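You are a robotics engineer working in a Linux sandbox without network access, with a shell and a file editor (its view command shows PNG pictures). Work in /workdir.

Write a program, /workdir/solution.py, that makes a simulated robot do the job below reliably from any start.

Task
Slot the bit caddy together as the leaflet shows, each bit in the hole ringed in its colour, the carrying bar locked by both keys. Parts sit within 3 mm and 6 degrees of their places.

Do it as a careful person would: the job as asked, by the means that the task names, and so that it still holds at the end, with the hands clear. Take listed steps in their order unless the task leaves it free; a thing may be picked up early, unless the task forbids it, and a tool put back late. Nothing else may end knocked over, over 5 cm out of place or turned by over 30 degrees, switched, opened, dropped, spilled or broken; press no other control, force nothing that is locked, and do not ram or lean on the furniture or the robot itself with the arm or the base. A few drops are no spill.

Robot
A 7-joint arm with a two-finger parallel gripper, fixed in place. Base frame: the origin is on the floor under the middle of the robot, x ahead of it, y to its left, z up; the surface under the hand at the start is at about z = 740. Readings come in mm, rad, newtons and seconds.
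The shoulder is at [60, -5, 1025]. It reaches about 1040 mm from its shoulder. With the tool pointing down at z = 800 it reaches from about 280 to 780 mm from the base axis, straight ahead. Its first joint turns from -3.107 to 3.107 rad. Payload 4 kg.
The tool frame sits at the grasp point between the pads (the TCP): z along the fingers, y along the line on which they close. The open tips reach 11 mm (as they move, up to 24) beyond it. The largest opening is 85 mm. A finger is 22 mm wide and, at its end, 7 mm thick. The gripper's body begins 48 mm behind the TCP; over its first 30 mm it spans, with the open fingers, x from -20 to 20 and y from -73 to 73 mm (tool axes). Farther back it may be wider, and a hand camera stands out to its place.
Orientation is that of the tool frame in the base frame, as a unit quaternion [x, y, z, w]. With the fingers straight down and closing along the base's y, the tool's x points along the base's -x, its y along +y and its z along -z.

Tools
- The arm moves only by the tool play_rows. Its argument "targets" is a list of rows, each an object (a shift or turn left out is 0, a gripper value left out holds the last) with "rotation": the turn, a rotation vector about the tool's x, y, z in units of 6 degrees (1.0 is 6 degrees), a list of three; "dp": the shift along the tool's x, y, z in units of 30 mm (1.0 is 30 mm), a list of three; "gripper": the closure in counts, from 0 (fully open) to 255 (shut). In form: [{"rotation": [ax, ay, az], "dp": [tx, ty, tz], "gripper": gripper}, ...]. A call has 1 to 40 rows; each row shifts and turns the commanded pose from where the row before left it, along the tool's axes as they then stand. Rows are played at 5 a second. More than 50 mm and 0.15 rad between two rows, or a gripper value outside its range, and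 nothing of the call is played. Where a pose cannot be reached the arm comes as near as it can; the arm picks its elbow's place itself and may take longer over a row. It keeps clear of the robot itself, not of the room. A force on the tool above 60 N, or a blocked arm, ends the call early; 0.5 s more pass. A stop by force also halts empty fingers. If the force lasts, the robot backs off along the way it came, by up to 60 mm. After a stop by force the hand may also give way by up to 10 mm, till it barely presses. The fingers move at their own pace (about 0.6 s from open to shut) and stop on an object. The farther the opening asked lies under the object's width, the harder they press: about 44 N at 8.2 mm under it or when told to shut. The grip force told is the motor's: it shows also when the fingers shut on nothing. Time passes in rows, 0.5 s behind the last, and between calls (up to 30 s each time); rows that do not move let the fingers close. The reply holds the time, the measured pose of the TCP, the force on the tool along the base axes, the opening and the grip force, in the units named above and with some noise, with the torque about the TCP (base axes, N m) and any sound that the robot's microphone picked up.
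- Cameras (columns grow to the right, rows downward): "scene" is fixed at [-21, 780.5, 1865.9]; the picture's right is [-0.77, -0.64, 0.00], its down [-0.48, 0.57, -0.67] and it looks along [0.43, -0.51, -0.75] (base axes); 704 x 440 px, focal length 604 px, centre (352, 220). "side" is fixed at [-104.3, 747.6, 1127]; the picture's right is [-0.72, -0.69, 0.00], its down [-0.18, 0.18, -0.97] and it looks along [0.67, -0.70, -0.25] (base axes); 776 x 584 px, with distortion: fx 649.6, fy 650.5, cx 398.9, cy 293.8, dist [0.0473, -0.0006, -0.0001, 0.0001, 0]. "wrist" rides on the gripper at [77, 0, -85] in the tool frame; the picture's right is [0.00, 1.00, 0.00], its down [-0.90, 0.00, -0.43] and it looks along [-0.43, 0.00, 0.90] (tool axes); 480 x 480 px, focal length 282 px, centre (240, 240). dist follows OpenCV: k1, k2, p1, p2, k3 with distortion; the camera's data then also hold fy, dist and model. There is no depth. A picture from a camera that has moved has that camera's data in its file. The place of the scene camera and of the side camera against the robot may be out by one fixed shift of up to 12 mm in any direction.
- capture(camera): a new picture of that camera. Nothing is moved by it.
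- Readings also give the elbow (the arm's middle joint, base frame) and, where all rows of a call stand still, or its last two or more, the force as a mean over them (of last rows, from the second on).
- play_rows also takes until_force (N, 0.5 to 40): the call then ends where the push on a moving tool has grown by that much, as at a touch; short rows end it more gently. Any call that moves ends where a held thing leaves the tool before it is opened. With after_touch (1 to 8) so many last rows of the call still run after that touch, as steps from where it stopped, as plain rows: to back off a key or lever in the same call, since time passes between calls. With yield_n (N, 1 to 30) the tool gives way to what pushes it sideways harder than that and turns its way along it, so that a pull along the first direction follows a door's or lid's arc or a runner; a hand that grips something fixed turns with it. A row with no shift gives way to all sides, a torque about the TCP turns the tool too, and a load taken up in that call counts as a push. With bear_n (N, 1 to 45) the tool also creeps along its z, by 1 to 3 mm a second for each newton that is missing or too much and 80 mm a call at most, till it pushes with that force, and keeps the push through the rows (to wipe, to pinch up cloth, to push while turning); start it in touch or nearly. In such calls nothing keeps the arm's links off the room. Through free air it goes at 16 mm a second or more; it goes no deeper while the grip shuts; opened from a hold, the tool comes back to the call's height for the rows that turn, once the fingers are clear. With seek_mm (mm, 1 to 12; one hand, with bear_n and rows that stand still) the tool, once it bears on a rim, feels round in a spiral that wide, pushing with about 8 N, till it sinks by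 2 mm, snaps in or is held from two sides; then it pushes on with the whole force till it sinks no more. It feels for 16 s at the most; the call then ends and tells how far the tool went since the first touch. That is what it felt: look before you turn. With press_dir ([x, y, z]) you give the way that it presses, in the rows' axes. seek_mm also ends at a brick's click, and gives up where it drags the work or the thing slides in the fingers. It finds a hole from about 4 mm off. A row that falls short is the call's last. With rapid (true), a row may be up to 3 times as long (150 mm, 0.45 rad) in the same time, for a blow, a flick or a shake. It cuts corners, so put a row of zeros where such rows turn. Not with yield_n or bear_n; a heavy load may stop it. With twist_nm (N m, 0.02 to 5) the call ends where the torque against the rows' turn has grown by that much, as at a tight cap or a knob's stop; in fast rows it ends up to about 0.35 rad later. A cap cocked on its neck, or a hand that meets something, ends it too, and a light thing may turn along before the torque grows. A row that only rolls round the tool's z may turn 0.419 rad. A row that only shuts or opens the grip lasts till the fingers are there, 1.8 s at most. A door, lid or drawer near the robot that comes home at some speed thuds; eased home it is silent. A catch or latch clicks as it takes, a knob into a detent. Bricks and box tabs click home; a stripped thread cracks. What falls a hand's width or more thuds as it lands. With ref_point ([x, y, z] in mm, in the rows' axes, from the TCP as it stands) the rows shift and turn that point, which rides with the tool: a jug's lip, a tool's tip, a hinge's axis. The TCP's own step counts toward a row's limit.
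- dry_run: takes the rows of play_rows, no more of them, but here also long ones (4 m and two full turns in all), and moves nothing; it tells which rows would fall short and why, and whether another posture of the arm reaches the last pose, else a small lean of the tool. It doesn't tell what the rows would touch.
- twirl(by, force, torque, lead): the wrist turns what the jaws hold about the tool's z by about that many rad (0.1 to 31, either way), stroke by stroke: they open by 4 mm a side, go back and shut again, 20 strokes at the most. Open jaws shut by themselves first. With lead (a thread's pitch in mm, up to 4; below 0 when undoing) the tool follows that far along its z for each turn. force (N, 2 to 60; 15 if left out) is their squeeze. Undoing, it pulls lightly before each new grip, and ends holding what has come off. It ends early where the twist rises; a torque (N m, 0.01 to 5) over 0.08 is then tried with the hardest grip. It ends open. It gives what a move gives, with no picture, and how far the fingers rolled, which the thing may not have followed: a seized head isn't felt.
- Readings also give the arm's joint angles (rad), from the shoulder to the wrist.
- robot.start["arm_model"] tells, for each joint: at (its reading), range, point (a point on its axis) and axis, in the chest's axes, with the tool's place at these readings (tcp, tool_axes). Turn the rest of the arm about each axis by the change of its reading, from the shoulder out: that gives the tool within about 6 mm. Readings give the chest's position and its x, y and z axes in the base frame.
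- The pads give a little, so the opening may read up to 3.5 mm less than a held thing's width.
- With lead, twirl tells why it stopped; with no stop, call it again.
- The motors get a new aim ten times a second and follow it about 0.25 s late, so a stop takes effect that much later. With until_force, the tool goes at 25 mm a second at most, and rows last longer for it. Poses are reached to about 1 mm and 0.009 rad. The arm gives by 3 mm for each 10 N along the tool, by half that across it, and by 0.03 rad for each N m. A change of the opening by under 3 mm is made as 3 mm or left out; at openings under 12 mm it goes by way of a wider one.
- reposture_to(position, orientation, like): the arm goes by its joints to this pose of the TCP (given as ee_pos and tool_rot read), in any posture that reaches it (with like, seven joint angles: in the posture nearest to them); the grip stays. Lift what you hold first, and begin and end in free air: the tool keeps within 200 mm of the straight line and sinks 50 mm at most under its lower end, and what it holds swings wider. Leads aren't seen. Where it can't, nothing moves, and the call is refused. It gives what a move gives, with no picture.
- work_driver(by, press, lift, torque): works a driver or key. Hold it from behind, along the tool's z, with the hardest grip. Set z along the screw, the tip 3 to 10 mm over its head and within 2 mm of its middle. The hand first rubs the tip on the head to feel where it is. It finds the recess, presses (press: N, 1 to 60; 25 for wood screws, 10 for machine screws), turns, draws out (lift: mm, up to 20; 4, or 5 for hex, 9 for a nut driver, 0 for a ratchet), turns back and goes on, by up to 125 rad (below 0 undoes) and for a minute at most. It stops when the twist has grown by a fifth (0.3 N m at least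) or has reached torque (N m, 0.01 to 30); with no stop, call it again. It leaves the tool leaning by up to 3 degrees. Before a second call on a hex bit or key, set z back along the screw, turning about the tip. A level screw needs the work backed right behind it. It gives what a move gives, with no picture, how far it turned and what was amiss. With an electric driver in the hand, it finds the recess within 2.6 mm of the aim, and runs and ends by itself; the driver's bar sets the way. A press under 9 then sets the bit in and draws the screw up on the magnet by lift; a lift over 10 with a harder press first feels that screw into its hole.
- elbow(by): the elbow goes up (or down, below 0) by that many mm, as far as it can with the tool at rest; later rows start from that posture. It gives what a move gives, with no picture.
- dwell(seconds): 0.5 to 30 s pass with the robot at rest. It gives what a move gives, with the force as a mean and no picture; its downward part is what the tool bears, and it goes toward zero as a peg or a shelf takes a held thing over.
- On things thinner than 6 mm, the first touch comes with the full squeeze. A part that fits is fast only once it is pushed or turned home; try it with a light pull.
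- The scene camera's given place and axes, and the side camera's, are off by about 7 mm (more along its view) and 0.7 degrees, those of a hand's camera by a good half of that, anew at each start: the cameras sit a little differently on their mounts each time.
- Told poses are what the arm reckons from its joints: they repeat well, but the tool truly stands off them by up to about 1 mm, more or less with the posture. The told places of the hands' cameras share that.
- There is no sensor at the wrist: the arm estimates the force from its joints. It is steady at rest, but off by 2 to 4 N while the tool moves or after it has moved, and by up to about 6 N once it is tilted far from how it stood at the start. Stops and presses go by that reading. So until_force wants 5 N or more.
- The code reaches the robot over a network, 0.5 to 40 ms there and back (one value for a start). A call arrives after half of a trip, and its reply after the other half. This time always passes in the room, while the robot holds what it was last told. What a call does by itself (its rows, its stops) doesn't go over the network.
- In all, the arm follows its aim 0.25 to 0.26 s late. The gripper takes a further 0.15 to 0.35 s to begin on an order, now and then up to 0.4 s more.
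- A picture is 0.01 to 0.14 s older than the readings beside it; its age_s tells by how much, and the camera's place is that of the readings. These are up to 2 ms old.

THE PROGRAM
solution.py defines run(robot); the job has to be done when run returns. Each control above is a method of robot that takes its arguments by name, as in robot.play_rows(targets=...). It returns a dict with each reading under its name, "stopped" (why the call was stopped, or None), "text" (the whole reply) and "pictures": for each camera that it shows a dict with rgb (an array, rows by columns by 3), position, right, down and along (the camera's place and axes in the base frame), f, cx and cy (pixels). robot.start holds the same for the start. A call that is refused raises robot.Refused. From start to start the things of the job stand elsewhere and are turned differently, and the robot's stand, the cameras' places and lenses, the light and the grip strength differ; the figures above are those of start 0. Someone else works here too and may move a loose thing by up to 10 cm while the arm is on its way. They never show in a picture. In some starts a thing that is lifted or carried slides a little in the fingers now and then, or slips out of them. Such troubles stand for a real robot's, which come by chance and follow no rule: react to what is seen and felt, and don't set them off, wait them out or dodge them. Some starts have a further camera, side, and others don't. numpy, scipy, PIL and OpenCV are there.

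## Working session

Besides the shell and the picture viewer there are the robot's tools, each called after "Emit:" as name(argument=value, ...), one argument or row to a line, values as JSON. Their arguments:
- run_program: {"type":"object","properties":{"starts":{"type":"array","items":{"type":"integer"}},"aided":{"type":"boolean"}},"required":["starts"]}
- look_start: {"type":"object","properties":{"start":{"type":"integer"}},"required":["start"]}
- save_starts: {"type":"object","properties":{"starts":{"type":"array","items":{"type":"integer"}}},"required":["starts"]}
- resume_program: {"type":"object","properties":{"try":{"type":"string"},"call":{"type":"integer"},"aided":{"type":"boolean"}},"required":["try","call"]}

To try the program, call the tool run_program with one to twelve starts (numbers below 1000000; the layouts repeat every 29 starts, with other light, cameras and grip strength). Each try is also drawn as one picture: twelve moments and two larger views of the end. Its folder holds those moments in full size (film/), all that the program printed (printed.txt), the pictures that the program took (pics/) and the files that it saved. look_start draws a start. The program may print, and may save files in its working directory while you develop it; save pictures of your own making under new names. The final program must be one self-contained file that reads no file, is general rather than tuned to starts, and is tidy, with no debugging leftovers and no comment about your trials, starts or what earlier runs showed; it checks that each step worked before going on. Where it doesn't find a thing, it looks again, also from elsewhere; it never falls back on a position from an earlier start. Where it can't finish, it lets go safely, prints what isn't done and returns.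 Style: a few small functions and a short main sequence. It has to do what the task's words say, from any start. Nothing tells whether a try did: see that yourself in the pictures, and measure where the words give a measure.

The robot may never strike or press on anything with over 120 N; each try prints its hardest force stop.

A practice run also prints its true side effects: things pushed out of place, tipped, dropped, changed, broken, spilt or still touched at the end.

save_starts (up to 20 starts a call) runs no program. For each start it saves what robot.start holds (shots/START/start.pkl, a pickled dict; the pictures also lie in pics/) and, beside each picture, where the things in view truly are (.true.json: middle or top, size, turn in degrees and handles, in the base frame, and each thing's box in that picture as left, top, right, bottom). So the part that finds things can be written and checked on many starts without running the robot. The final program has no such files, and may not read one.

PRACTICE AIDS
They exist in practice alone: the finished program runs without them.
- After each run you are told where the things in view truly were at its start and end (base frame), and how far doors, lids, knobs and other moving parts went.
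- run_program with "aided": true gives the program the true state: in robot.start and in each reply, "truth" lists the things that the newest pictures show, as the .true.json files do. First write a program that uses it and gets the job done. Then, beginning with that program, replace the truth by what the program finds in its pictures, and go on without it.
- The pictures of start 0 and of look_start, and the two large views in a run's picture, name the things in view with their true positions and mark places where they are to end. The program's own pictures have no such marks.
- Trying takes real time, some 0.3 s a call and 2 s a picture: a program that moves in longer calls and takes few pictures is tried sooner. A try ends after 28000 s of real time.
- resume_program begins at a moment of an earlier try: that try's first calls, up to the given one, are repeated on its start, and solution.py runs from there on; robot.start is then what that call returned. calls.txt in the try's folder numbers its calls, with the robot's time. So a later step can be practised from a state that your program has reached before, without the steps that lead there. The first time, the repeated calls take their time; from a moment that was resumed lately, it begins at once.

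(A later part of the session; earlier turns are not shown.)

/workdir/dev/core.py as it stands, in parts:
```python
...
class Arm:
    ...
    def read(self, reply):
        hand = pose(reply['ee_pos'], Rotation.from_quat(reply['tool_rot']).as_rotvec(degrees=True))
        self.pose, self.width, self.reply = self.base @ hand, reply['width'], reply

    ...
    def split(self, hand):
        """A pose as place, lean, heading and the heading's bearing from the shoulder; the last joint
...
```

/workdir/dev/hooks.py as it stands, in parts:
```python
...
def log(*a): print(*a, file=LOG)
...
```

```bash
cd /workdir; cat src/20_view.py; cat dev/hooks.py dev/t3.py; cat dev/lg.sh dev/tr.sh dev/pk.sh dev/off.py
```

```text
# ---------------------------------------------------------------- pictures

VEIL = 10.      # added to all colours, to calm the grain in the dark
EDGE = .03      # the change of tone in one pixel that makes half an edge
MIX = np.array([[1.5, 0, .3], [-1.5, -1, .3], [0, 1, .3]])


def tones_of(rgb):
    """Red against green, blue against green, and brightness, as logarithms."""
    return np.log(rgb) @ MIX


class View:
    """A picture of the wrist camera, with the pose and opening of the hand that took it."""

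    def __init__(self, picture, hand, opening):
        self.rgb, self.maps = picture['rgb'], {}
        self.focal, self.middle = picture['f'], np.array([picture['cx'], picture['cy']]) - .5
        left, _, right = np.linalg.svd(np.array([picture[k] for k in ('right', 'down', 'along')]).T)
        self.told = pose(picture['position'])
        self.told[:3, :3] = left @ right
        self.camera = self.told
        self.hand = Thing('hand', hand_shape(round(opening)), hand)

    @property
    def eye(self):
        return self.camera[:3, 3]

    def pixels(self, points):
        q = (points - self.eye) @ self.camera[:3, :3]
        return q[..., :2] / np.maximum(q[..., 2:], 1) * self.focal + self.middle

    def colours(self, pixels):
        return np.stack([map_coordinates(self.rgb[..., c], [pixels[..., 1], pixels[..., 0]], float, 1, 'nearest')
                         for c in range(3)], -1) + VEIL

    def tones(self):
        return cv2.GaussianBlur(tones_of(self.rgb + VEIL).astype('f4'), (0, 0), .8)

    def shows(self, points, others=()):
        seen = (abs(self.pixels(points) - self.middle) < self.middle - 8).all(-1)
        for other in (self.hand, *others):
            seen &= ~other.hides(points, self.eye, 1 if other is self.hand else -.3)
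        return seen

    def visible(self, thing, others=()):
        """The visible edge points of a thing and the edges' directions, in its own frame."""
        eye = apply(inv(thing.pose), self.eye)
        points, ways = thing.shape.edges(eye)
        seen = ~thing.shape.hides(points, eye, -.3)
        seen &= self.shows(apply(thing.pose, points), [other for other in others if other is not thing])
        return points[seen], ways[seen]

    def outline(self, thing, others=()):
        """The visible edge points of a thing, in its own frame, and their normals in the picture."""
        points, ways = self.visible(thing, others)
        step = self.pixels(apply(thing.pose, points + .1 * ways)) - self.pixels(apply(thing.pose, points))
        return points, unit(step[:, ::-1] * (1, -1))

    @cached_property
    def clear(self):
        """Where the hand is not in the picture."""
        cells = np.moveaxis(np.mgrid[2:480:4, 2:480:4][::-1], 0, -1).reshape(-1, 2)
        far = apply(self.camera, 300 * np.c_[(cells - self.middle) / self.focal, np.ones(len(cells))])
        return np.kron(self.shows(far).reshape(120, 120), np.ones((4, 4), 'u1'))

    def sample(self, image, pixels, *layer):
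        x, y = np.moveaxis(pixels.round().astype(int).clip(0, 479), -1, 0)
        return image[(*layer, y, x)]

    @cached_property
    def ridges(self):
        """For eight directions, thin lines from 0 to 255 where the colour changes that way."""
        tones = self.tones()
        dx, dy = (cv2.Sobel(tones, -1, *d, scale=1 / 8) for d in ((1, 0), (0, 1)))
        layers = []
        for a in np.arange(8) * np.pi / 8:
            across = norm(dx * np.cos(a) + dy * np.sin(a), axis=-1)
            strength = (across - 1.2 * norm(dy * np.cos(a) - dx * np.sin(a), axis=-1)).clip(0)
            step = np.rint([np.sin(a), np.cos(a)]).astype(int)
            peak = (across >= np.roll(across, step, (0, 1))) & (across >= np.roll(across, -step, (0, 1)))
            layers.append((255 * peak * strength ** 2 / (strength ** 2 + EDGE ** 2)).astype('u1'))
        return layers

    def edginess(self, points, ways, blur):
        """How much edge the picture has, within blur pixels, at these points and in these directions."""
        if blur not in self.maps:
            self.maps[blur] = np.array([cv2.GaussianBlur(cv2.dilate(layer, np.ones((int(2 * blur) | 1,) * 2)),
                                                         (0, 0), .7 * blur) for layer in self.ridges]) * self.clear
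        pixels = self.pixels(points)
        step = self.pixels(points + ways) - pixels
        layers = np.rint(np.arctan2(-step[..., 0], step[..., 1]) * 8 / np.pi).astype(int) % 8
        return self.sample(self.maps[blur], pixels, layers) / 255

    def match(self, pixels, normals, reach):
        """The best edge within reach along each normal, and whether there is one."""
        offsets = np.arange(-reach - .75, reach + .76, .25)
        profile = self.colours(pixels[:, None] + offsets[:, None] * normals[:, None])
        profile = profile / profile.mean(1, keepdims=True) @ MIX
        slope, offsets = norm(profile[:, 4:] - profile[:, :-4], axis=-1), offsets[2:-2]
        peak = np.pad((slope[:, 1:-1] >= slope[:, 2:]) & (slope[:, 1:-1] >= slope[:, :-2]), ((0, 0), (1, 1)))
        merit = peak * slope ** 2 / (slope ** 2 + 4 * EDGE ** 2) * np.exp(-.5 * (offsets / reach) ** 2)
        best = merit.argmax(1)
        top = slope[np.arange(len(best)), best]
        weight = (slope - .7 * top[:, None]).clip(0, .3 * top[:, None]) * (abs(offsets - offsets[best, None]) < 1.1)
        offset = weight @ offsets / (weight.sum(1) + 1e-9)
        return pixels + offset[:, None] * normals, (merit.max(1, initial=0) > 0) & (top > .8 * EDGE)


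def adjust(views, thing, others, put, spread, reaches, guess=0):
    """Fits a thing's edges to the pictures; put(x) sets the poses from the unknowns x, which
    have this spread around zero. Returns the share of the edge points that lie on an edge."""
    spread = np.array(spread, float)
    x = np.zeros(len(spread)) + guess
    for reach in reaches:
        put(x * spread)
        marks = []
        for view in views:
            points, normals = view.outline(thing, others)
            marks.append((view, points, normals, *view.match(view.pixels(apply(thing.pose, points)), normals, reach)))
        strong = np.concatenate([mark[-1] for mark in marks])

        def misses(x):
            put(x * spread)
            return np.concatenate([((view.pixels(apply(thing.pose, points)) - found) * normals).sum(1)
                                   for view, points, normals, found, _ in marks])

        miss = misses(x)
        slopes = np.array([(misses(x + 1e-3 * e) - miss) / 1e-3 for e in np.eye(len(x))]).T
        step = np.zeros(len(x))
        for scale in np.geomspace(reach, .2 * reach, 6):
            weight = strong / (1 + ((miss + slopes @ step) / scale) ** 2) / (.5 * reach) ** 2
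            step = np.linalg.solve((slopes.T * weight) @ slopes + np.eye(len(x)), -(slopes.T * weight) @ miss - x)
        x = x + step
    return np.sum(strong & (abs(misses(x)) < .8)) / max(len(strong), 20)


def likeness(views, thing, others, places, blur):
    """For each of some poses near a thing's own, the share of its edges that the pictures show."""
    total, count = np.zeros(len(places)), 0
    for view in views:
        points, ways = view.visible(thing, others)
        thin = slice(None, None, 1 + len(points) // 150)
        a, b = apply(places, points[thin]), apply(places, (points + ways)[thin])
        total += view.edginess(a, b - a, blur).sum(1)
        count += a.shape[1]
    return total / max(count, 20)


def fit(views, thing, others, spread, frame=None):
    """Refines a thing's pose; spread holds the shifts (mm) and turns (degrees) to expect in the frame,
    which is its own middle if left out. Returns the share of its edges that the pictures show."""
    frame = thing.pose @ pose(thing.shape.middle) if frame is None else frame
    back, spread, random = inv(frame) @ thing.pose, np.array(spread, float), np.random.default_rng(0)
    crowd = random.normal(size=(500, 6))
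    for blur in (2.5, 2.5, 1.2, 1.2, 1.2):
        places = frame @ poses(*np.hsplit(crowd * spread, 2)) @ back
        merit = likeness(views, thing, others, places, blur) - .003 * (crowd ** 2 @ (spread > 0))
        elite = crowd[np.argsort(-merit)[:15]]
        crowd = np.vstack([elite, elite[random.integers(15, size=400)]
                           + .6 * (elite.std(0) + .03) * random.normal(size=(400, 6))])

    def put(x):
        thing.pose = frame @ pose(x[:3], x[3:]) @ back
    return adjust(views, thing, others, put, spread, (2, 1.5, 1.5), elite[0])


def paint_share(view, white, names):
    """For each pixel, how surely it shows one of these paints or backdrops."""
    tones = view.tones() - white.astype('f4')
    paints = {key: bit[2] for key, bit in BITS.items()} | BACKDROPS
    odds = {}
    for key, paint in paints.items():
        tone = tones_of(np.array(paint))
        width = np.r_[[.1 + .22 * norm(tone[:2])] * 2, .4]
        odds[key] = np.exp(-.5 * (tones - tone.astype('f4')) ** 2 @ (width ** -2).astype('f4'))
    return (sum(odds[name] for name in names) / (sum(odds.values()) + .02) * view.clear).astype('f4')


def pooled(views, images, points):
    """The mean of one image for each view at some points, if two or more views show them."""
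    total = number = 0
    for view, image in zip(views, images):
        pixels = view.pixels(points)
        total, number = total + view.sample(image * view.clear, pixels), number + view.sample(view.clear, pixels)
    return total / (number + 1.) * (number > 1)


def peaks(points, score, spacing, n):
    """The indices of the n best points that lie apart."""
    score, best = score.copy(), []
    while len(best) < n and score.max(initial=0) > 0:
        best.append(score.argmax())
        score[norm(points - points[best[-1]], axis=1) < spacing] = 0
    return best


def best_fit(views, thing, others, guesses, spread, enough=np.inf, judge=float):
    """Fits a thing from each guess (weight, pose) and keeps the best; returns its weighted support."""
    found = [(0, thing.pose)]
    for weight, thing.pose in guesses:
        found.append((weight * judge(fit(views, thing, others, spread)), thing.pose))
        if found[-1][0] > enough:
            break
    support, thing.pose = max(found, key=lambda f: f[0])
    return support


def spot_wood(views, white, thing, others):
    """Looks all over the mat for a wooden thing that stands on it, by the edges and colour of its top."""
    brim, foot = min(thing.shape.corners[:, 2].max(), 60), MAT + 10 * (thing.shape is BAR)
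    grid = np.moveaxis(np.mgrid[-170:171:2, -480:481:2], 0, -1)
    plane = np.dstack([grid, np.full(grid.shape[:2], foot + brim)])
    woods = ['dark wood'] if thing.shape in (BAR, KEY) else ['plate', 'bench', 'block', 'dark wood', 'white']
    colour = cv2.dilate(pooled(views, [paint_share(view, white, woods) for view in views], plane), np.ones((5, 5)))
    for other in others:
        if other.shape is not BENCH:
            colour *= other.distance(plane * (1, 1, 0) + other.middle[2] * UP) > 5
    weight = colour.clip(0, .4) / (sum(view.sample(view.clear, view.pixels(plane)) for view in views) + 1.5)
    maps = [(weight * sum(view.edginess(plane, at(yaw=k * 22.5)[:3, 0], 1.2) for view in views)).astype('f4')
            for k in range(8)]
    points, ways = (a[thing.shape.lines[0][:, 2] == brim] for a in thing.shape.lines)
    scores = []
    for yaw in range(0, 180, 2):
        cells = np.rint(apply(at(yaw=yaw), points)[:, :2] / 2).astype(int)
        layers = np.rint((np.degrees(np.arctan2(ways[:, 1], ways[:, 0])) + yaw) / 22.5).astype(int) % 8
        scores.append(sum(np.roll(maps[k], -cell, (0, 1)) for k, cell in zip(layers, cells)).ravel())
    places, score, yaws = grid.reshape(-1, 2), np.max(scores, 0), 2 * np.argmax(scores, 0)
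    guesses = [((score[i] / score.max()) ** .3, at(*places[i], foot, yaws[i])) for i in peaks(places, score, 12, 8)]
    return best_fit(views, thing, others, guesses, (1.5, 1.5, .4, 0, 0, .7))


def streak(views, head, ways):
    """For each direction from a bit's foot to its head, how well a shank there stands out from both its sides."""
    spine = head - np.arange(18, 77, 4)[:, None] * ways[:, None]
    total = number = 0
    for view in views:
        side = unit(np.cross(ways[:, None], view.eye - spine))
        left, *inner, right = (tones_of(view.colours(view.pixels(spine + s * side))) for s in (-7, -2, 0, 2, 7))
        contrast = np.minimum(*(norm(np.mean(inner, 0) - beside, axis=-1) for beside in (left, right)))
        seen = view.sample(view.clear, view.pixels(spine))
        total, number = total + (seen * contrast ** 2 / (contrast ** 2 + .15 ** 2)).sum(1), number + seen.sum(1)
    return total / (number + 5.)


def shank_ways(views, head, others):
    """Directions from a bit's foot to its head that show a shank, at rest or on end, best first."""
    n = np.arange(8000) + .5
    up, around = 1 - 2 * n / len(n), n * np.pi * (3 - 5 ** .5)
    ways = np.c_[np.sqrt(1 - up ** 2) * np.cos(around), np.sqrt(1 - up ** 2) * np.sin(around), up]
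    spine = head - np.arange(16, 77, 4)[:, None] * ways[:, None]
    gap = np.min([other.distance(spine) for other in others], axis=0).min(1) - SHANK
    ways = ways[(gap > -4.5) & ((gap < 5) | (up < -.995))]
    return list(ways[peaks(ways, streak(views, head, ways), .25, 3)])


def spot_bit(views, white, bit, others, points, holes=()):
    """Looks for a bit that has its head at one of the points or stands in one of the holes."""
    shares, blobs = [], []
    for view in views:
        size = bit.shape.radius * view.focal / norm(view.eye - points[::37], axis=1).min()
        share = paint_share(view, white, [bit.name])
        shares.append(cv2.GaussianBlur(share, (0, 0), .4 * size))
        blobs.append(shares[-1] - cv2.GaussianBlur(share, (0, 0), 2 * size))

    def judge(support):
        """Weighs a fit by its edges, its paint, its shank, its share in plain sight and the room it has."""
        head, axis = apply(bit.pose, CROWN * UP), bit.pose[:3, 2]
        edges = support * likeness(views, bit, others, bit.pose[None], 1.2)[0]
        paint = min(1, pooled(views, shares, head) / .3) ** .5
        if any(norm(bit.pose[:3, 3] - hole) < 5 for hole in holes) and axis[2] > .97:
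            return 1.3 * paint * edges ** .5
        shown, whole = (sum(len(view.visible(bit, hiding)[0]) for view in views) for hiding in (others, ()))
        gap = min(other.distance(head - np.outer(range(0, 75, 4), axis)).min() for other in others)
        return (paint * (edges * streak(views, head, axis[None])[0]) ** (1 / 3)
                * (.4 + .6 * shown / (whole + 1)) * np.clip(1 + gap / 8, 0, 1))

    guesses = [pose(hole) for hole in holes if pooled(views, blobs, hole + CROWN * UP) > .02]
    paint = np.concatenate([pooled(views, blobs, some) for some in np.array_split(points, 30)])
    points, paint = points[paint > .04], paint[paint > .04]
    paint *= np.min([other.distance(points) for other in others], axis=0) > .6 * bit.shape.radius
    for i in peaks(points, paint, 40, 3):
        guesses += [pose(points[i], swing(UP, way)) @ pose(-CROWN * UP)
                    for way in [UP] * bool(points[i, 2] > 30) + shank_ways(views, points[i], others)]
    return best_fit(views, bit, others, [(1, guess) for guess in guesses], (2, 2, 2, 2.5, 2.5, 0), .85, judge)


def spot_plate(picture, height):
    """The likeness of the best match to the plate's rings in any camera's picture, and its base pose."""
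    cell = 4.
    x, y = np.meshgrid(np.arange(-200, 1000, cell), np.arange(-900, 900, cell))
    axes = np.array([picture[k] for k in ('right', 'down', 'along')]).T
    q = (np.dstack([x, y, 0 * x + height]) - picture['position']) @ axes
    pixels = (q[..., :2] / np.maximum(q[..., 2:], 1) * picture['f'] + (picture['cx'], picture['cy'])).astype('f4')
    top = cv2.remap(picture['rgb'], pixels[..., 0], pixels[..., 1], cv2.INTER_LINEAR).astype('f4')
    top = np.log(cv2.GaussianBlur(top, (0, 0), .8) + 8)
    a, b = np.meshgrid(*[np.arange(-30, 31) * cell] * 2)
    best = (-1, None)
    for yaw in range(0, 360, 5):
        patch = apply(at(yaw=-yaw), np.dstack([a, b, 0 * a]))[..., :2]
        inside = (abs(patch) < (62, 104)).all(-1).astype('f4')
        pattern = np.zeros(a.shape + (3,), 'f4')
        for _, centre, paint in BITS.values():
            pattern[norm(patch - centre, axis=-1) < RING_RADIUS] = np.log(paint)
        pattern = (pattern - pattern[inside > 0].mean(0)) * inside[..., None]
        overlap = sum(cv2.filter2D(top[..., c], -1, pattern[..., c]) for c in range(3)) / norm(pattern)
        scatter = (cv2.filter2D((top ** 2).sum(-1), -1, inside)
                   - (cv2.filter2D(top, -1, inside) ** 2).sum(-1) / inside.sum())
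        score = overlap / np.sqrt(scatter.clip(0) + 20)
        i = np.unravel_index(score.argmax(), score.shape)
        if score[i] > best[0]:
            best = (score[i], at(x[i], y[i], height, yaw))
    return best


# ================= development hooks =================
import pickle, time, traceback
np.set_printoptions(suppress=True, linewidth=220)
LOG = open('log.txt', 'w', buffering=1)
def log(*a): print(*a, file=LOG)
def fmt(T): return f"{T[:3, 3].round(1)}"
def vec(T): return np.r_[T[:3, 3], turn_of(T)].round(2)
STATE = {'n': 0, 'tag': '', 'truth': {}, 'job': None}
_play = Arm.play
def play(self, poses, opening=None, **o):
    ok = _play(self, poses, opening, **o); r = self.reply; e = self.pose @ inv(poses[-1])
    log(f" {r['time']:.1f} n{len(poses)} {fmt(self.pose)} e{(self.pose - poses[-1])[:3, 3].round(1)}{turn_of(e).round(1)} F{np.round(self.base[:3,:3] @ r['wrist_force'], 0)} w{r['width']}",
        f"q{np.round(r['joint angles'], 1)}" if len(poses) > 8 and not o else '', o or '', (r['stopped'] or '')[:(38 if 'as was asked' in (r['stopped'] or '') else 200)], r.get('sound') or '', [l for l in r['text'].split('\n') if 'out of reach' in l] or '')
    note_truth(self, r.get('truth'))
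    return ok
def note_truth(arm, truth):
    job = STATE['job']; STATE['last'] = truth or STATE.get('last')
    if not job or job.white is None: return
    for t in truth or []:
        c = np.array(t['centre'], float); seen = STATE['truth'].setdefault(t['name'], [])
        if not any(norm(c - o) < 2.5 for o in seen):
            p = apply(arm.base, c); held = job.held and norm(p - arm.pose[:3, 3]) < 90 and job.held.name.split()[-1] in t['name']
            if held: log('   T held', t['name'], apply(inv(arm.pose), p).round(1), t['tilt'])
            else:
                if STATE['tag'] not in ('cal', 'survey'): log('   T NEW', t['name'], p.round(), t['yaw'], t['tilt'])
                seen.append(c)
Arm.play = play
_look = Arm.look
def look(self):
    cap = self.robot.capture
    box_ = {}
    class R:
        def capture(s, camera): box_['r'] = cap(camera=camera); return box_['r']
    robot, self.robot = self.robot, R()
    try: v = _look(self)
    finally: self.robot = robot
    STATE['n'] += 1; job = STATE['job']; truth = box_['r'].get('truth')
    name = f"v{STATE['n']:03d}_{STATE['tag']}"
    pickle.dump({'pic': box_['r']['pictures']['wrist'], 'hand': self.pose, 'w': self.width, 'base': self.base, 'mount': self.mount, 'truth': truth,
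                 'things': [(t.name, t.pose) for t in job.things()] if job else [], 'held': job and job.held and (job.held.name, job.in_hand)}, open(name + '.pkl', 'wb'))
    log('  look', name); note_truth(self, truth)
    return v
Arm.look = look
_init = Job.__init__
def init(self, robot): _init(self, robot); STATE['job'] = self
Job.__init__ = init

_stock = Job.take_stock
NOM=[at(-55,370,MAT),at(-55,425,MAT),at(133,0,MAT,90),at(70,310,MAT,90),at(130,310,MAT,90),at(-55,209,MAT),at(-55,262,MAT),at(-55,315,MAT)]+[None]*8+[at(-133,0,-14,90),at(-105,-250,MAT),at(-105,-320,MAT)]
def take_stock(self):
    STATE['tag'] = 'survey'; _stock(self); bad = []
    for p in self.parts:
        if p in self.bits:
            c = STATE['truth'].get(p.name + ' boring bit')
            e = 99 if p.lost else norm(apply(p.pose, 43.5 * UP) - apply(self.arm.base, c[-1])) if c else -1
        else: e = 99 if p.lost else min(norm((p.pose - T)[:3, 3]) for q, T in zip(self.parts, NOM) if q.name == p.name)
        if e > 4: bad.append(f'{p.name} {e:.0f}')
    log('STOCK', bad)
    if bad: print('STOCK', bad)
    if any(b.split()[0] not in BITS for b in bad):
        for p, T in zip(self.parts, NOM):
            if T is not None: p.pose, p.lost = T, False
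        self.holder.pose = at(-105, -285, MAT)
Job.take_stock = take_stock
_run = run
def run(robot):
    STATE['tag'] = 'cal'
    try: _run(robot)
    except Exception: log(traceback.format_exc()); print('crash', traceback.format_exc()[-300:])
#!/bin/bash
# lg.sh rundir from-pattern nlines
cut -c1-230 /workdir/runs/$1/log.txt | sed -e "s/{'until_force': \([0-9]*\)}/U\1/" -e 's/stopped in row \([0-9]*\): the force on the t.*/STOP\1/' -e 's/  */ /g' -e 's/\[ /[/g' -e 's/-0\.\([] ]\)/0\1/g' -e 's/\.\([] ]\)/\1/g' | awk -v p="$2" '$0~p{f=1} f' | head -${3:-50}
#!/bin/bash
# tr.sh run  : lines before each TROUBLE
/workdir/dev/lg.sh $1 . 100000 | grep -v -E "T NEW|T held| look " | grep -B${2:-6} "TROUBLE" | cut -c1-150
#!/bin/bash
# pk.sh run nth-section : peck positions
/workdir/dev/lg.sh $1 . 100000 | awk -v want="$2" -v nth="${3:-1}" '/=====/{on=0; if($2==want){c++; if(c==nth) on=1}} on&&/plan|host|in hand|left|done|TROUBLE/{print substr($0,1,130)} on&&/ U7 /{match($0,/\[[^]]*\]/); printf "%s",substr($0,RSTART,RLENGTH)}'
import sys; sys.path.insert(0,'/workdir/dev')
from core import *
import pickle,glob,time
np.set_printoptions(suppress=True, linewidth=220)
def vec(T): return np.r_[T[:3, 3], turn_of(T)].round(2)
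def load(f,base=None,mount=None):
    d=pickle.load(open(glob.glob(f+'*.pkl')[0] if not f.endswith('pkl') else f,'rb'))
    if 'hand' in d:
        b=d['base'] if base is None else base; hand=b@inv(d['base'])@d['hand']
    else:
        b=base; T=np.eye(4); T[:3,:3]=d['R']; T[:3,3]=d['p']; hand=b@T
    v=View(d['pic'],hand,d.get('w',85)); v.told=b@v.told; v.camera=v.told@(d['mount'] if mount is None else mount); v.d=d
    return v
def calib(views,shape=None):
    plate=Thing('plate',shape or PLATE); out={}
    def put(x):
        out['m']=pose(x[:3],x[3:6]); plate.pose=at(x[6],x[7],0,x[8]); out['x']=x
        for view,slack in zip(views,x[9:].reshape(-1,6)): view.camera=view.told@out['m']@pose(slack[:3],slack[3:])
    s=adjust(views,plate,[],put,[6]*3+[.6]*3+[10,10,3]+([.3]*3+[.04]*3)*len(views),(16,10,6,3,2,2))
    return s,plate.pose,out['m'],out['x'][9:].reshape(-1,6)
def draw(v,things,others=(),scale=3,crop=None,gamma=.7,pad=25):
    im=cv2.resize((255*(v.rgb/255)**gamma).astype(np.uint8),None,fx=scale,fy=scale,interpolation=cv2.INTER_CUBIC); allp=[]
    for t in things:
        P,n=v.outline(t,others); px=v.pixels(apply(t.pose,P)); allp.append(px)
        if not len(P): continue
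        f,ok=v.match(px,n,2); good=ok&(abs(((f-px)*n).sum(1))<.8)
        for (x,y),g in zip(px,good): cv2.circle(im,(int((x+.5)*scale),int((y+.5)*scale)),1,(0,255,255) if g else (255,0,255),-1)
    allp=np.vstack(allp)
    if crop is None and len(allp): lo=np.clip(allp.min(0)-pad,0,480).astype(int); hi=np.clip(allp.max(0)+pad,0,480).astype(int); crop=(*lo,*hi)
    if crop: im=im[int(crop[1]*scale):int(crop[3]*scale),int(crop[0]*scale):int(crop[2]*scale)]
    return im[::-1,::-1]
def tile(ims,out='/tmp/a.png',width=1600):
    rows=[[]]
    for i in ims:
        if sum(j.shape[1]+3 for j in rows[-1])+i.shape[1]>width and rows[-1]: rows.append([])
        rows[-1].append(i)
    R=[np.hstack([np.pad(i,((0,max(j.shape[0] for j in r)-i.shape[0]+3),(0,3),(0,0))) for i in r]) for r in rows]
    w=max(r.shape[1] for r in R); cv2.imwrite(out,np.vstack([np.pad(r,((0,0),(0,w-r.shape[1]),(0,0))) for r in R])[:,:,::-1])
SH={'gab':GABLE,'tra':TENONED_RAIL,'ten':TENONED_RAIL,'rai':SIDE_RAIL,'sid':SIDE_RAIL,'div':DIVIDER,'bar':BAR,'key':KEY,'pla':PLATE,'ben':BENCH,'blo':BLOCK}
def world(v): return [Thing(n,SH.get(n[:3]) if n.split()[0] not in BITS else BitShape(BITS[n.split()[0]][0]),p) for n,p in v.d['things']]
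def get10(n):
    D='/workdir/runs/010_start0/'; base,M=pickle.load(open(D+'cal.pk','rb')); f=glob.glob(D+f'v{n:03d}*.pkl')[0]
    v=load(f,base,M); W=world(v); t=[w for w in W if w.name==f.split('_')[-2]][0]
    if v.d['held']: t.pose=v.hand.pose@v.d['held'][1]
    return v,t,W
def get(s,n,run='011'):
    f=glob.glob(f'/workdir/runs/{run}_start{s}/v{n:03d}*.pkl')[0]; v=load(f); W=world(v); t=None
    if v.d['held']:
        T=v.hand.pose@v.d['held'][1]; t=min([w for w in W if w.name==v.d['held'][0]],key=lambda w:norm((w.pose-T)[:3,3])); t.pose=T
    return v,t,W
```

```bash
cd /workdir; ls runs/014_start252 | head -20; ls runs/014_start252/film; ls dev; df -h . | tail -1
```

```text
calls.txt
film
film.png
log.txt
pics
printed.txt
solution.py
v001_cal.pkl
v002_cal.pkl
v003_cal.pkl
v004_cal.pkl
v005_cal.pkl
v006_survey.pkl
v007_survey.pkl
v008_survey.pkl
v009_survey.pkl
v010_survey.pkl
v011_survey.pkl
v012_survey.pkl
v013_survey.pkl
00_0s.png
01_35s.png
02_107s.png
03_159s.png
04_277s.png
05_393s.png
06_566s.png
07_790s.png
08_1089s.png
09_1273s.png
10_1488s.png
11_1668s.png
ba0.py
base.py
bittruth.pk
colstat.py
colstat2.py
core.py
crop2.py
crops.py
dbg2.py
dbg_bit.py
dbg_plan.py
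diag.py
findkit.py
he0.npy
held.py
hooks.py
lg.sh
mock.py
motion.py
off.py
ortho.py
pk.sh
shapefit.py
sheet.py
sim.py
surv.py
t1.py
t2.py
t3.py
test_bits.py
test_bits2.py
test_held.py
test_loose.py
test_plan.py
test_plan2.py
test_plan3.py
test_plan4.py
test_stock.py
tr.sh
truth.py
vis0.py
x1.py
/dev/vda        252G  5.6G   76G   7% /
```

```bash
cd /workdir; grep -E "=====|pecks|left|sits|TROUBLE|STOCK" runs/014_start252/log.txt | cut -c1-110 | sed -e 's/  */ /g' | tr '\n' ';' | sed 's/=====/\n/g' | cut -c1-260; cat runs/014_start252/printed.txt | head -30
```

```text
STOCK [];
 black; pecks 14 [0.4 0.2 0. ]; left 0.1; sits 0.92 [-0.1 0.66 0.66 0.07 0.04 0. ];
 purple; pecks 1 [-0. 0. 0.]; left -0.0; sits 0.98 [ 0.77 -0.24 -0.17 0.07 -0.05 0. ];
 blue;TROUBLE it found no way there; nothing moved;
 blue; 415.0 n7 [ 68. -199.9 64.9] e[-0.1 0.3 12.6][-0.2 0. -0.1] F[-1. -2. 0.] w0.0 {'until_force': 7} sto;TROUBLE the blue slipped out;
 blue; sits 0.64 [ 5.9 2.49 -0.13 -0.2 0.11 -0. ];
 green; pecks 1 [-0. 0. 0.]; left 0.1; sits 0.96 [ 0.64 -0.38 -0.21 -0.18 -0.04 -0. ];
 blue; pecks 2 [-0. 0. 0.]; left -0.1; sits 0.91 [ 0.83 0.18 0.01 -0.11 -0.06 0. ];
 gable; pecks 1 [-0. 0. 0.]; left -0.4; sits 0.92 [ 0.09 -0.26 -0.18 -0.03 0.14 -0.01];
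 gable; pecks 1 [-0. 0. 0.]; left -0.3; sits 0.9 [ 0.4 -0.02 -0.79 0.01 0.04 -0.08];
 tenoned rail; pecks 1 [-0. 0. 0.]; left -0.9; sits 0.91 [-0.36 0.27 -0.76 0.29 0.11 0.03];
 side rail; pecks 1 [-0. 0. 0.]; left -0.2; sits 0.96 [0.29 0.43 0.41 0.09 0.1 0.23];
 side rail; pecks 1 [-0. 0. 0.]; left -0.3; sits 0.93 [ 1.06 -0.02 0.32 0.14 0.22 -0.06];
 divider; pecks 1 [-0. 0. 0.]; left -0.7; sits 0.97 [ 0.53 -0.13 0.15 0.13 0.17 0.04];
 divider; pecks 1 [-0. 0. 0.]; left -0.3; sits 1.0 [-0. 0.16 -0.32 0.11 0.02 0.03];
 divider; pecks 1 [-0. 0. 0.]; left -0.2; sits 0.99 [-0.03 0.06 0. 0.06 0.14 0.09];
 black; pecks 1 [-0. 0. 0.]; left -1.0; sits 0.96 [ 0.12 -0.28 -0.34 0.08 -0.09 -0. ];
 purple; pecks 1 [-0. 0. 0.]; left -0.1; sits 0.96 [ 0.12 -0.36 0.32 -0.22 -0.22 -0. ];
 blue; pecks 1 [-0. 0. 0.]; left 0.1; sits 0.93 [ 0.38 0.26 -0.14 0.04 0.09 0. ];
 green; pecks 1 [-0. 0. 0.]; left -0.6; sits 0.98 [ 0.43 0.55 0.05 0.01 -0.02 0. ];
 red; pecks 1 [-0. 0. 0.]; left -0.6; sits 0.98 [-0.35 -0.22 -0.46 0. -0.07 0. ];
 orange; pecks 1 [-0. 0. 0.]; left -0.2; sits 0.95 [-0.06 0.1 -0.01 0.01 0.07 -0. ];
 yellow; pecks 1 [-0. 0. 0.]; left -0.5; sits 0.95 [ 0.53 -0.13 -0.28 -0.09 0.01 0. ];
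 white; pecks 1 [-0. 0. 0.]; left -0.3; sits 0.95 [ 0.66 1.02 0.26 -0.02 -0.02 0. ];
 bar; pecks 31 [-0.6 0. 1.8];TROUBLE the bar does not go in; 1345.3 n22 [-132.6 -142.1 188.1] e[ 0.5 -1.2 160.9][ 0. -0.3 -0. ] F[ 1. -1. -0.] w0.0 q[-0.6 0.4 0.3 ;
 bar;TROUBLE there is no room to take the bar;
 bar;TROUBLE there is no room to take the bar;
 bar;TROUBLE there is no room to take the bar;
 bar;TROUBLE there is no room to take the bar;
 bar;TROUBLE there is no room to take the bar;
 bar;TROUBLE there is no room to take the bar;
Trying again: it found no way there; nothing moved.
Trying again: the blue slipped out.
Trying again: the bar does not go in.
Trying again: there is no room to take the bar.
Trying again: there is no room to take the bar.
Trying again: there is no room to take the bar.
Trying again: there is no room to take the bar.
Trying again: there is no room to take the bar.
Trying again: there is no room to take the bar.
Stopped: the bar could not be put in. Not in place: bar, key, key
```

View /workdir/runs/014_start239/film.png

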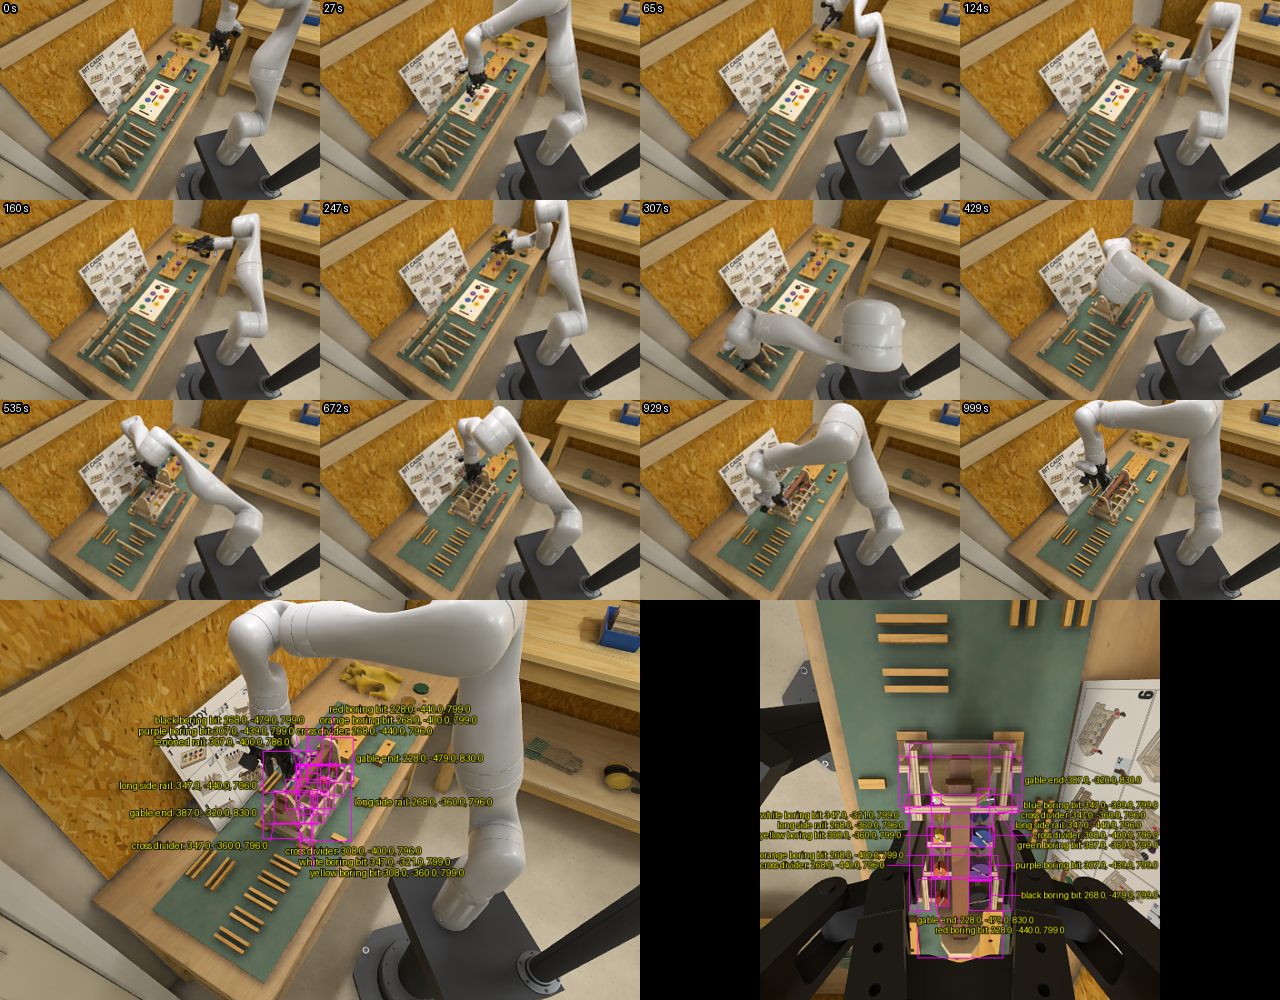

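```bash
cd /workdir; cat > dev/sm.sh <<'E'
#!/bin/bash
# sm.sh RUNDIR : one line per part with anything unusual (all if 2nd arg)
python - "$@" <<'P'
import sys,re
for d in sys.argv[1:]:
    L=open(f'/workdir/runs/{d}/log.txt').read().split('=====')
    out=[]
    st=[l for l in L[0].split('\n') if l.startswith('STOCK')]
    for sec in L[1:]:
        lines=sec.split('\n'); name=lines[0].strip()[:6]; s=''
        for l in lines[1:]:
            t=l.split()
            if not t: continue
            if t[0]=='pecks' and (int(t[1])>2): s+=f' p{t[1]}'
            if t[0]=='left' and abs(float(t[1]))>1.6: s+=f' L{t[1]}'
            if t[0]=='sits':
                v=[float(x) for x in re.findall(r'-?\d+\.?\d*',l)]
                if v[0]<.8 or max(map(abs,v[1:4]))>1.6: s+=f' s{v[0]}({v[1]:.0f},{v[2]:.0f},{v[3]:.0f})'
            if t[0]=='TROUBLE': s+=' !'+' '.join(t[1:])[:34]
            if t[0]=='spot': s+=f' spot{t[2]}'
            if t[0]=='plan' and ('bar' in name or t[3]=='14'): s+=f' w{t[3]}' if f' w{t[3]}' not in s else ''
        if s: out.append(name+':'+s)
    t=re.findall(r'\n (\d+)\.\d n',L[-1])
    print(d,*st,len(L)-1,'moves',t[-1:] ,'|',' | '.join(out))
P
E
chmod +x dev/sm.sh; dev/sm.sh $(cd runs; ls -d 014_*)
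```

```text
014_start135 STOCK [] 26 moves ['1086'] | green: p5 | black: L9.8 s0.67(0,2,4) | purple: w14 s0.77(-2,-1,1) | divide: s1.0(2,-0,-0) | black: !the fingers missed the black spot0.63 | green: s0.89(-1,2,1) | orange: s0.88(0,2,0) | bar: w20 p9
014_start235 STOCK ['tenoned rail 99', 'black 99'] 30 moves ['1672'] | blue: s0.77(-1,-0,1) | green: w14 s0.67(-2,0,-0) | green: spot0.59 | black: w14 s0.69(-2,0,-0) | gable: s0.88(-2,0,-2) | gable: s0.85(-0,0,-2) | green: s0.78(0,1,-0) | bar: w20 L-2.8 | key: s0.91(-0,2,-2) s0.83(-1,3,-0) | key: s0.92(-1,1,-2) s0.88(-1,2,-0) | key: s0.88(-0,2,-2) s0.89(-0,3,-1) | key: s0.88(-0,1,-2) s0.84(-1,2,-0) | key: s0.89(-0,2,-2) s0.91(-1,3,-0) | key: !the key does not go in spot0.43 spot0.48 spot0.56 | key: !the key is not where it was spot0.5 spot0.47 spot0.48 spot0.43 spot0.6
014_start239 STOCK [] 23 moves ['999'] | green: s0.76(-0,-1,-0) | black: p13 | side r: s0.94(1,-0,-3) | side r: s0.9(2,0,-2) | bar: w20
014_start242 STOCK [] 16 moves ['829'] | green: s0.77(-1,-0,-1) | side r: L2.5 | divide: !the arm was stopped on its way spot0.9 | divide: !the arm was stopped on its way spot0.53 spot0.62 | divide: !the divider is not where it was spot0.52 spot0.61 | divide: !the divider is not where it was spot0.51 spot0.6 | divide: !the divider is not where it was spot0.53 spot0.62 | divide: !the divider is not where it was spot0.52 spot0.61 | divide: !the divider is not where it was spot0.54 spot0.62 | divide: !the divider is not where it was spot0.57
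014_start249 STOCK [] 32 moves ['1723'] | purple: w14 s0.6(1,2,-1) spot0.81 | purple: !the purple does not go in spot0.82 | purple: p13 | blue: s0.9(2,0,0) | green: w14 s0.7(-1,1,0) | green: s0.85(-2,-1,-0) | black: s0.92(2,0,0) | black: !it found no way there; nothing mov spot0.71 | black: !the black does not go in spot0.71 | black: p21 L10.4 s0.53(1,1,21) spot0.77 | black: s0.91(2,-0,0) | black: p13 | black: s0.74(-0,1,-1) | bar: w20
014_start250 STOCK [] 21 moves ['847'] | blue: s0.8(2,1,2) | side r: s0.87(-0,-1,-2) | divide: L-2.5 | black: L-2.0 | bar: w20 p4 L3.5 s0.97(-2,-1,-2) | key: p9 | key: s0.92(2,-0,0)
014_start252 STOCK [] 30 moves ['1667'] | black: p14 | blue: !it found no way there; nothing mov spot0.84 | blue: !the blue slipped out spot0.69 | blue: w14 s0.64(6,2,-0) spot0.82 | bar: w20 p31 !the bar does not go in spot0.59 | bar: !there is no room to take the bar spot0.51 spot0.49 spot0.56 | bar: !there is no room to take the bar spot0.57 | bar: !there is no room to take the bar spot0.55 spot0.48 spot0.58 | bar: !there is no room to take the bar spot0.54 spot0.48 spot0.57 | bar: !there is no room to take the bar spot0.55 spot0.49 spot0.57 | bar: !there is no room to take the bar spot0.55
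014_start253 STOCK [] 28 moves ['1676'] | purple: p3 | blue: !the fingers missed the blue spot0.52 spot0.6 | blue: !the fingers missed the blue spot0.71 | blue: s0.78(2,1,-1) | gable: L11.5 s0.69(1,-1,1) | side r: L3.9 | divide: s0.98(-2,-1,-1) | purple: s0.79(-2,-1,1) | orange: p6 | bar: w20 !the bar does not go in spot0.89 | bar: w20 !the bar does not go in spot0.88 | bar: w20 !the bar does not go in spot0.86 | bar: w20 | key: s0.91(2,-0,-1) | key: s0.88(-0,-0,-2)
014_start254 STOCK ['black 99'] 3 moves ['352'] | green: s0.72(1,1,0) | green: spot0.53 spot0.43 spot0.53 spot0.49 spot0.53
```

```bash
cd /workdir; dev/lg.sh 014_start252 "===== bar" 48 | cut -c1-170
```

```text
===== bar
 plan 6.2 w 20 [-141.3 0 21.36] [0.26 0 -0.97] src [-133 -141 8 15 0 -90 -33] dst [0 -141 112 15 0 -90 -25] 261.5
 1152.8 n14 [-172.7 -160.9 80.8] e[0.3 -0.2 0.8][0 0.1 -0.2] F[1 -1 3] w31.2 q[-0.6 0.5 0.4 1.9 -0.4 1 -0.3] 
 look v173_bar
 1154.6 n6 [-133.1 -103.3 96.5] e[-0.1 -0.5 1 ][-0.1 0 -0.2] F[1 0 1] w31.2 
 look v174_bar
 1156.3 n6 [-92.3 -161.2 80.3] e[0.7 -0.4 0.3][0 0 -0.3] F[2 0 0] w31.2 
 look v175_bar
 measured bar 0.99 0.99 [-133.02 0.46 -13.86] [0 0 1]
 plan 6.3 w 20 [-141.3 0 21.36] [0.26 0 -0.97] src [-133 -141 7 15 0 -90 -33] dst [0 -141 112 15 0 -90 -25] 261.5
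 1158.8 n5 [-132.9 -152.9 51 ] e[0.2 -0.4 0.2][0 0.1 0.2] F[0 -2 1] w31.2 
 look v176_bar
 measured bar 1.0 1.0 [-133.04 0.5 -13.85] [0 0 1]
 1161.8 n10 [-132.7 -140.8 7 ] e[0.4 0 -0.5][-0.1 0 0.3] F[0 0 0] w31.2 U8 
 1163.2 n2 [-132.6 -140.9 7.2] e[0.5 -0.1 -0.3][-0.1 0 0.3] F[1 0 1] w20.0 
 1164.5 n4 [-133 -140.8 39.8] e[0.1 0 0.3][-0.3 0 0.3] F[0 -1 -1] w20.0 
 1169.8 n21 [-1 -419.9 112.3] e[1.5 -0.1 0.1][0 -0.1 0.3] F[0 1 0] w20.0 q[-0.9 1.3 0.4 0.1 -0.5 1.9 -0.7] 
 look v177_bar
 host 0.15 [0 0.02 0.02]
 in hand 0.98 [0.53 -0.02 -0.17 0 0.71 -0.09] None
 1171.0 n1 [-0.3 -419.1 112.7] e[1 -0.8 0.5][-0.1 0 0.3] F[1 -1 0] w20.0 
 1174.2 n13 [-0.9 -399.4 113.2] e[-0.8 -6.5 1 ][-0.5 -0.1 -0.4] F[1 -3 0] w20.0 U7 STOP13
 look v178_bar
 host 0.15 [0 -0.01 -0.01]
 in hand 0.98 [0.57 -0.43 -0.42 0 0.79 0.08] None
 1175.3 n1 [-0.4 -405.4 112.3] e[0.1 0.5 0.1][0 -0.2 -0.2] F[1 -2 1] w20.0 
 1177.3 n7 [-0.6 -399.4 112.9] e[-0.1 -6.5 0.7][-0.4 -0.1 -0.2] F[1 -3 -1] w20.0 U7 STOP7
 T NEW gable end [0 -110 54] 0.0 2
 1178.2 n1 [-0.5 -404.9 112 ] e[0 1 -0.2][0.1 -0.1 -0.1] F[1 0 0] w20.0 
 1180.2 n7 [-1 -399.4 112.4] e[-0.5 -6.5 0.2][0.3 -0.1 -0.3] F[1 -3 2] w20.0 U7 STOP7
 1181.0 n1 [-0.8 -404.9 112.5] e[-0.1 1 0.3][0.2 -0.2 -0.1] F[1 -1 1] w20.0 
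 1183.1 n7 [-1 -399.2 112.9] e[-0.3 -6.3 0.7][-0.2 0.1 -0.1] F[3 -2 1] w20.0 U7 STOP7
 1183.8 n1 [-0.7 -404.9 111.5] e[0 1 -0.9][0 0.1 0 ] F[0 -1 -1] w20.0 
 1185.8 n7 [-0.9 -399.3 113.4] e[-0.2 -6.4 1 ][-0.1 0.1 -0.2] F[1 -3 0] w20.0 U7 STOP7
 look v179_bar
 host 0.1 [0 0.09 0.1 ]
 in hand 0.85 [0.84 0.4 -0.45 0 1.08 0.01] None
 1187.2 n1 [0.8 -405.4 111.7] e[0.5 0.5 -0.5][-0.2 0.1 -0.1] F[0 -2 0] w20.0 
 1189.3 n7 [0 -399.2 113.3] e[-0.3 -6.3 1.1][-0.2 0.2 -0.5] F[3 -4 0] w20.0 U7 STOP7
 1190.0 n1 [0.7 -405.2 112.3] e[0.4 0.7 0.1][0 -0.2 0.2] F[0 -1 -1] w20.0 
 1192.0 n7 [-0.9 -399.3 112.8] e[-1.2 -6.4 0.6][0 -0.2 -0.2] F[0 -3 -1] w20.0 U7 STOP7
 1192.9 n1 [1.5 -404.7 113.3] e[1.2 1.2 1.3][-0.2 -0.2 0.1] F[2 -1 0] w20.0 
 1195.0 n7 [-0.2 -399.3 112.8] e[-0.5 -6.4 0.8][0.1 0.1 -0.1] F[0 -3 -1] w20.0 U7 STOP7
 1195.7 n1 [0 -405.3 111.8] e[-0.3 0.6 -0.2][-0.1 0.1 -0.1] F[1 0 -1] w20.0 
 1197.7 n7 [-0.4 -399.4 113.2] e[-0.7 -6.5 1.2][-0.2 -0.1 -0.2] F[1 -4 0] w20.0 U7 STOP7
 1198.4 n1 [-1.1 -405.4 113.2] e[-0.2 0.5 0.2][-0.1 0.2 -0.1] F[1 1 0] w20.0 
 1200.2 n7 [-1.3 -399.4 113.1] e[-0.4 -6.5 0.1][0 0.2 -0.2] F[1 -2 -1] w20.0 U7 STOP7
 1201.0 n1 [0.9 -405.2 112.5] e[0 0.7 -0.3][-0.1 0.2 -0.1] F[0 0 0] w20.0 
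```

```bash
cd /workdir; for s in 135 235 239 249 250 252 253; do echo == $s; dev/lg.sh 014_start$s "===== bar" 10000 | awk '/===== key/{exit} 1' | grep -E "plan|measured|host|in hand|pecks|left|sits|TROUBLE" | cut -c1-140 | head -16; done
```

```text
== 135
 plan 5.6 w 20 [-141.3 0 21.36] [0.26 0 -0.97] src [-133 -142 8 15 0 -90 -23] dst [0 -141 112 15 0 -90 -17] 261.5
 measured bar 0.97 0.98 [-131.23 0.67 -13.32] [0 0 1]
 plan 5.6 w 20 [-141.3 0 21.36] [0.26 0 -0.97] src [-131 -141 8 15 0 -90 -23] dst [0 -141 112 15 0 -90 -17] 261.5
 measured bar 0.98 0.98 [-131.3 0.67 -13.36] [0 0 1]
 host 0.1 [0 0.1 0.11]
 in hand 0.98 [0.03 0.09 -0.15 0 0.01 -0.03] None
 pecks 1 [0 0 0]
 pecks 9 [-0.6 0 -0.4]
 left 1.0
 sits 0.98 [0.13 0.02 -0.55 0.01 -0.02 -0.15]
== 235
 plan 9.2 w 20 [-141.3 0 21.36] [0.26 0 -0.97] src [-133 -141 7 15 0 -90 -23] dst [0 141 112 -15 0 90 13] 261.5
 measured bar 0.93 0.92 [-133.15 0.71 -14.43] [0 0 1]
 plan 9.3 w 20 [-141.3 0 21.36] [0.26 0 -0.97] src [-133 -141 7 15 0 -90 -23] dst [0 141 112 -15 0 90 13] 261.5
 measured bar 0.94 0.98 [-133.17 0.69 -14.42] [0 0 1]
 host 0.1 [0 -0.03 0.03]
 in hand 0.98 [0.33 0.33 0.5 0 -0.04 -0.07] None
 pecks 1 [0 0 0]
 pecks 1 [0 0 0]
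 left -2.8
 sits 0.92 [0.88 0.07 0.6 0.04 0.13 0.1 ]
== 239
 plan 7.9 w 20 [-141.3 0 21.36] [0.26 0 -0.97] src [-133 -141 8 15 0 -90 -38] dst [0 141 112 -15 0 90 5] 261.5
 measured bar 0.95 0.94 [-132.92 0.29 -14.08] [0 0 1]
 plan 7.9 w 20 [-141.3 0 21.36] [0.26 0 -0.97] src [-133 -141 8 15 0 -90 -37] dst [0 141 112 -15 0 90 5] 261.5
 measured bar 0.95 0.98 [-132.88 0.33 -14.04] [0 0 1]
 host 0.35 [0 0.22 -0.24]
 in hand 0.84 [0.29 -0.26 -0.46 0 0.28 0.26] None
 pecks 1 [0 0 0]
 pecks 1 [0 0 0]
 left -1.3
 sits 0.98 [1.04 0.84 -0.29 -0.01 0.15 0.38]
== 249
 plan 7.9 w 20 [-141.3 0 21.36] [0.26 0 -0.97] src [-133 -141 7 15 0 -90 -29] dst [0 141 112 -15 0 90 8] 261.5
 measured bar 0.97 0.96 [-132.5 0.05 -14.62] [0 0 1]
 plan 8.0 w 20 [-141.3 0 21.36] [0.26 0 -0.97] src [-133 -141 7 15 0 -90 -29] dst [0 141 112 -15 0 90 8] 261.5
 measured bar 0.97 0.97 [-132.55 0.05 -14.57] [0 0 1]
 host 0.1 [0 0.16 -0.18]
 in hand 0.78 [0.23 0.17 0.03 0 0.29 0.16] None
 pecks 1 [0 0 0]
 pecks 1 [0 0 0]
 left 1.1
 sits 1.0 [0.05 -0.09 -1.26 -0.01 -0.17 0.15]
== 250
 plan 3.9 w 20 [-141.3 0 21.36] [0.26 0 -0.97] src [-133 141 7 -15 0 90 33] dst [0 -141 112 15 0 -90 -6] 261.5
 measured bar 0.97 0.98 [-132.35 -0.57 -14.24] [0 0 1]
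 plan 4.0 w 20 [-141.3 0 21.36] [0.26 0 -0.97] src [-132 141 7 -15 0 90 33] dst [0 -141 112 15 0 -90 -6] 261.5
 measured bar 0.98 0.99 [-132.23 -0.46 -14.3 ] [0 0 1]
 host 0.2 [0 0.1 0.12]
 in hand 0.84 [0.16 0.43 -0.26 -0.01 -0.02 -0.11] None
 host 0.1 [0 0.09 0.09]
 in hand 0.83 [0.25 -0.05 -0.02 0 0.06 -0.1 ] None
 pecks 4 [0 0 0]
 pecks 1 [0 0 0]
 left 3.5
 sits 0.97 [-1.61 -0.58 -1.56 -0.01 -0.47 0.02]
 sits 0.89 [0.62 -1.22 -0.9 0.4 0.03 0.02]
== 252
 plan 6.2 w 20 [-141.3 0 21.36] [0.26 0 -0.97] src [-133 -141 8 15 0 -90 -33] dst [0 -141 112 15 0 -90 -25] 261.5
 measured bar 0.99 0.99 [-133.02 0.46 -13.86] [0 0 1]
 plan 6.3 w 20 [-141.3 0 21.36] [0.26 0 -0.97] src [-133 -141 7 15 0 -90 -33] dst [0 -141 112 15 0 -90 -25] 261.5
 measured bar 1.0 1.0 [-133.04 0.5 -13.85] [0 0 1]
 host 0.15 [0 0.02 0.02]
 in hand 0.98 [0.53 -0.02 -0.17 0 0.71 -0.09] None
 host 0.15 [0 -0.01 -0.01]
 in hand 0.98 [0.57 -0.43 -0.42 0 0.79 0.08] None
 host 0.1 [0 0.09 0.1 ]
 in hand 0.85 [0.84 0.4 -0.45 0 1.08 0.01] None
 host 0.1 [0 0.11 0.11]
 in hand 0.7 [0 0 0 0 0 0] None
 host 0.1 [0 -0.01 0 ]
 in hand 0.7 [0 0 0 0 0 0] None
 pecks 31 [-0.6 0 1.8]
TROUBLE the bar does not go in
== 253
 plan 6.3 w 20 [-141.3 0 21.36] [0.26 0 -0.97] src [-133 141 7 -15 0 90 24] dst [0 -141 112 15 0 -90 -11] 261.5
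 measured bar 0.92 0.93 [-132.87 -0.49 -14.46] [0 0 1]
 plan 6.4 w 20 [-141.3 0 21.36] [0.26 0 -0.97] src [-133 141 7 -15 0 90 24] dst [0 -141 112 15 0 -90 -11] 261.5
 measured bar 0.94 0.98 [-132.9 -0.52 -14.44] [0 0 1]
 host 0.1 [0 -0.05 -0.06]
 in hand 0.73 [-0.03 -0.05 -1.88 0 0.3 -0.48] None
 host 0.05 [0 -0.08 -0.09]
 in hand 0.7 [0 0 0 0 0 0] None
 host 0.0 [0 -0.09 -0.09]
 in hand 0.7 [0 0 0 0 0 0] None
 host 0.1 [0 0.06 0.06]
 in hand 0.7 [0 0 0 0 0 0] None
 host 0.05 [0 -0.01 -0.01]
 in hand 0.7 [0 0 0 0 0 0] None
TROUBLE the bar does not go in
 host 0.95 [-0.16 0.86 -0.5 ]
```

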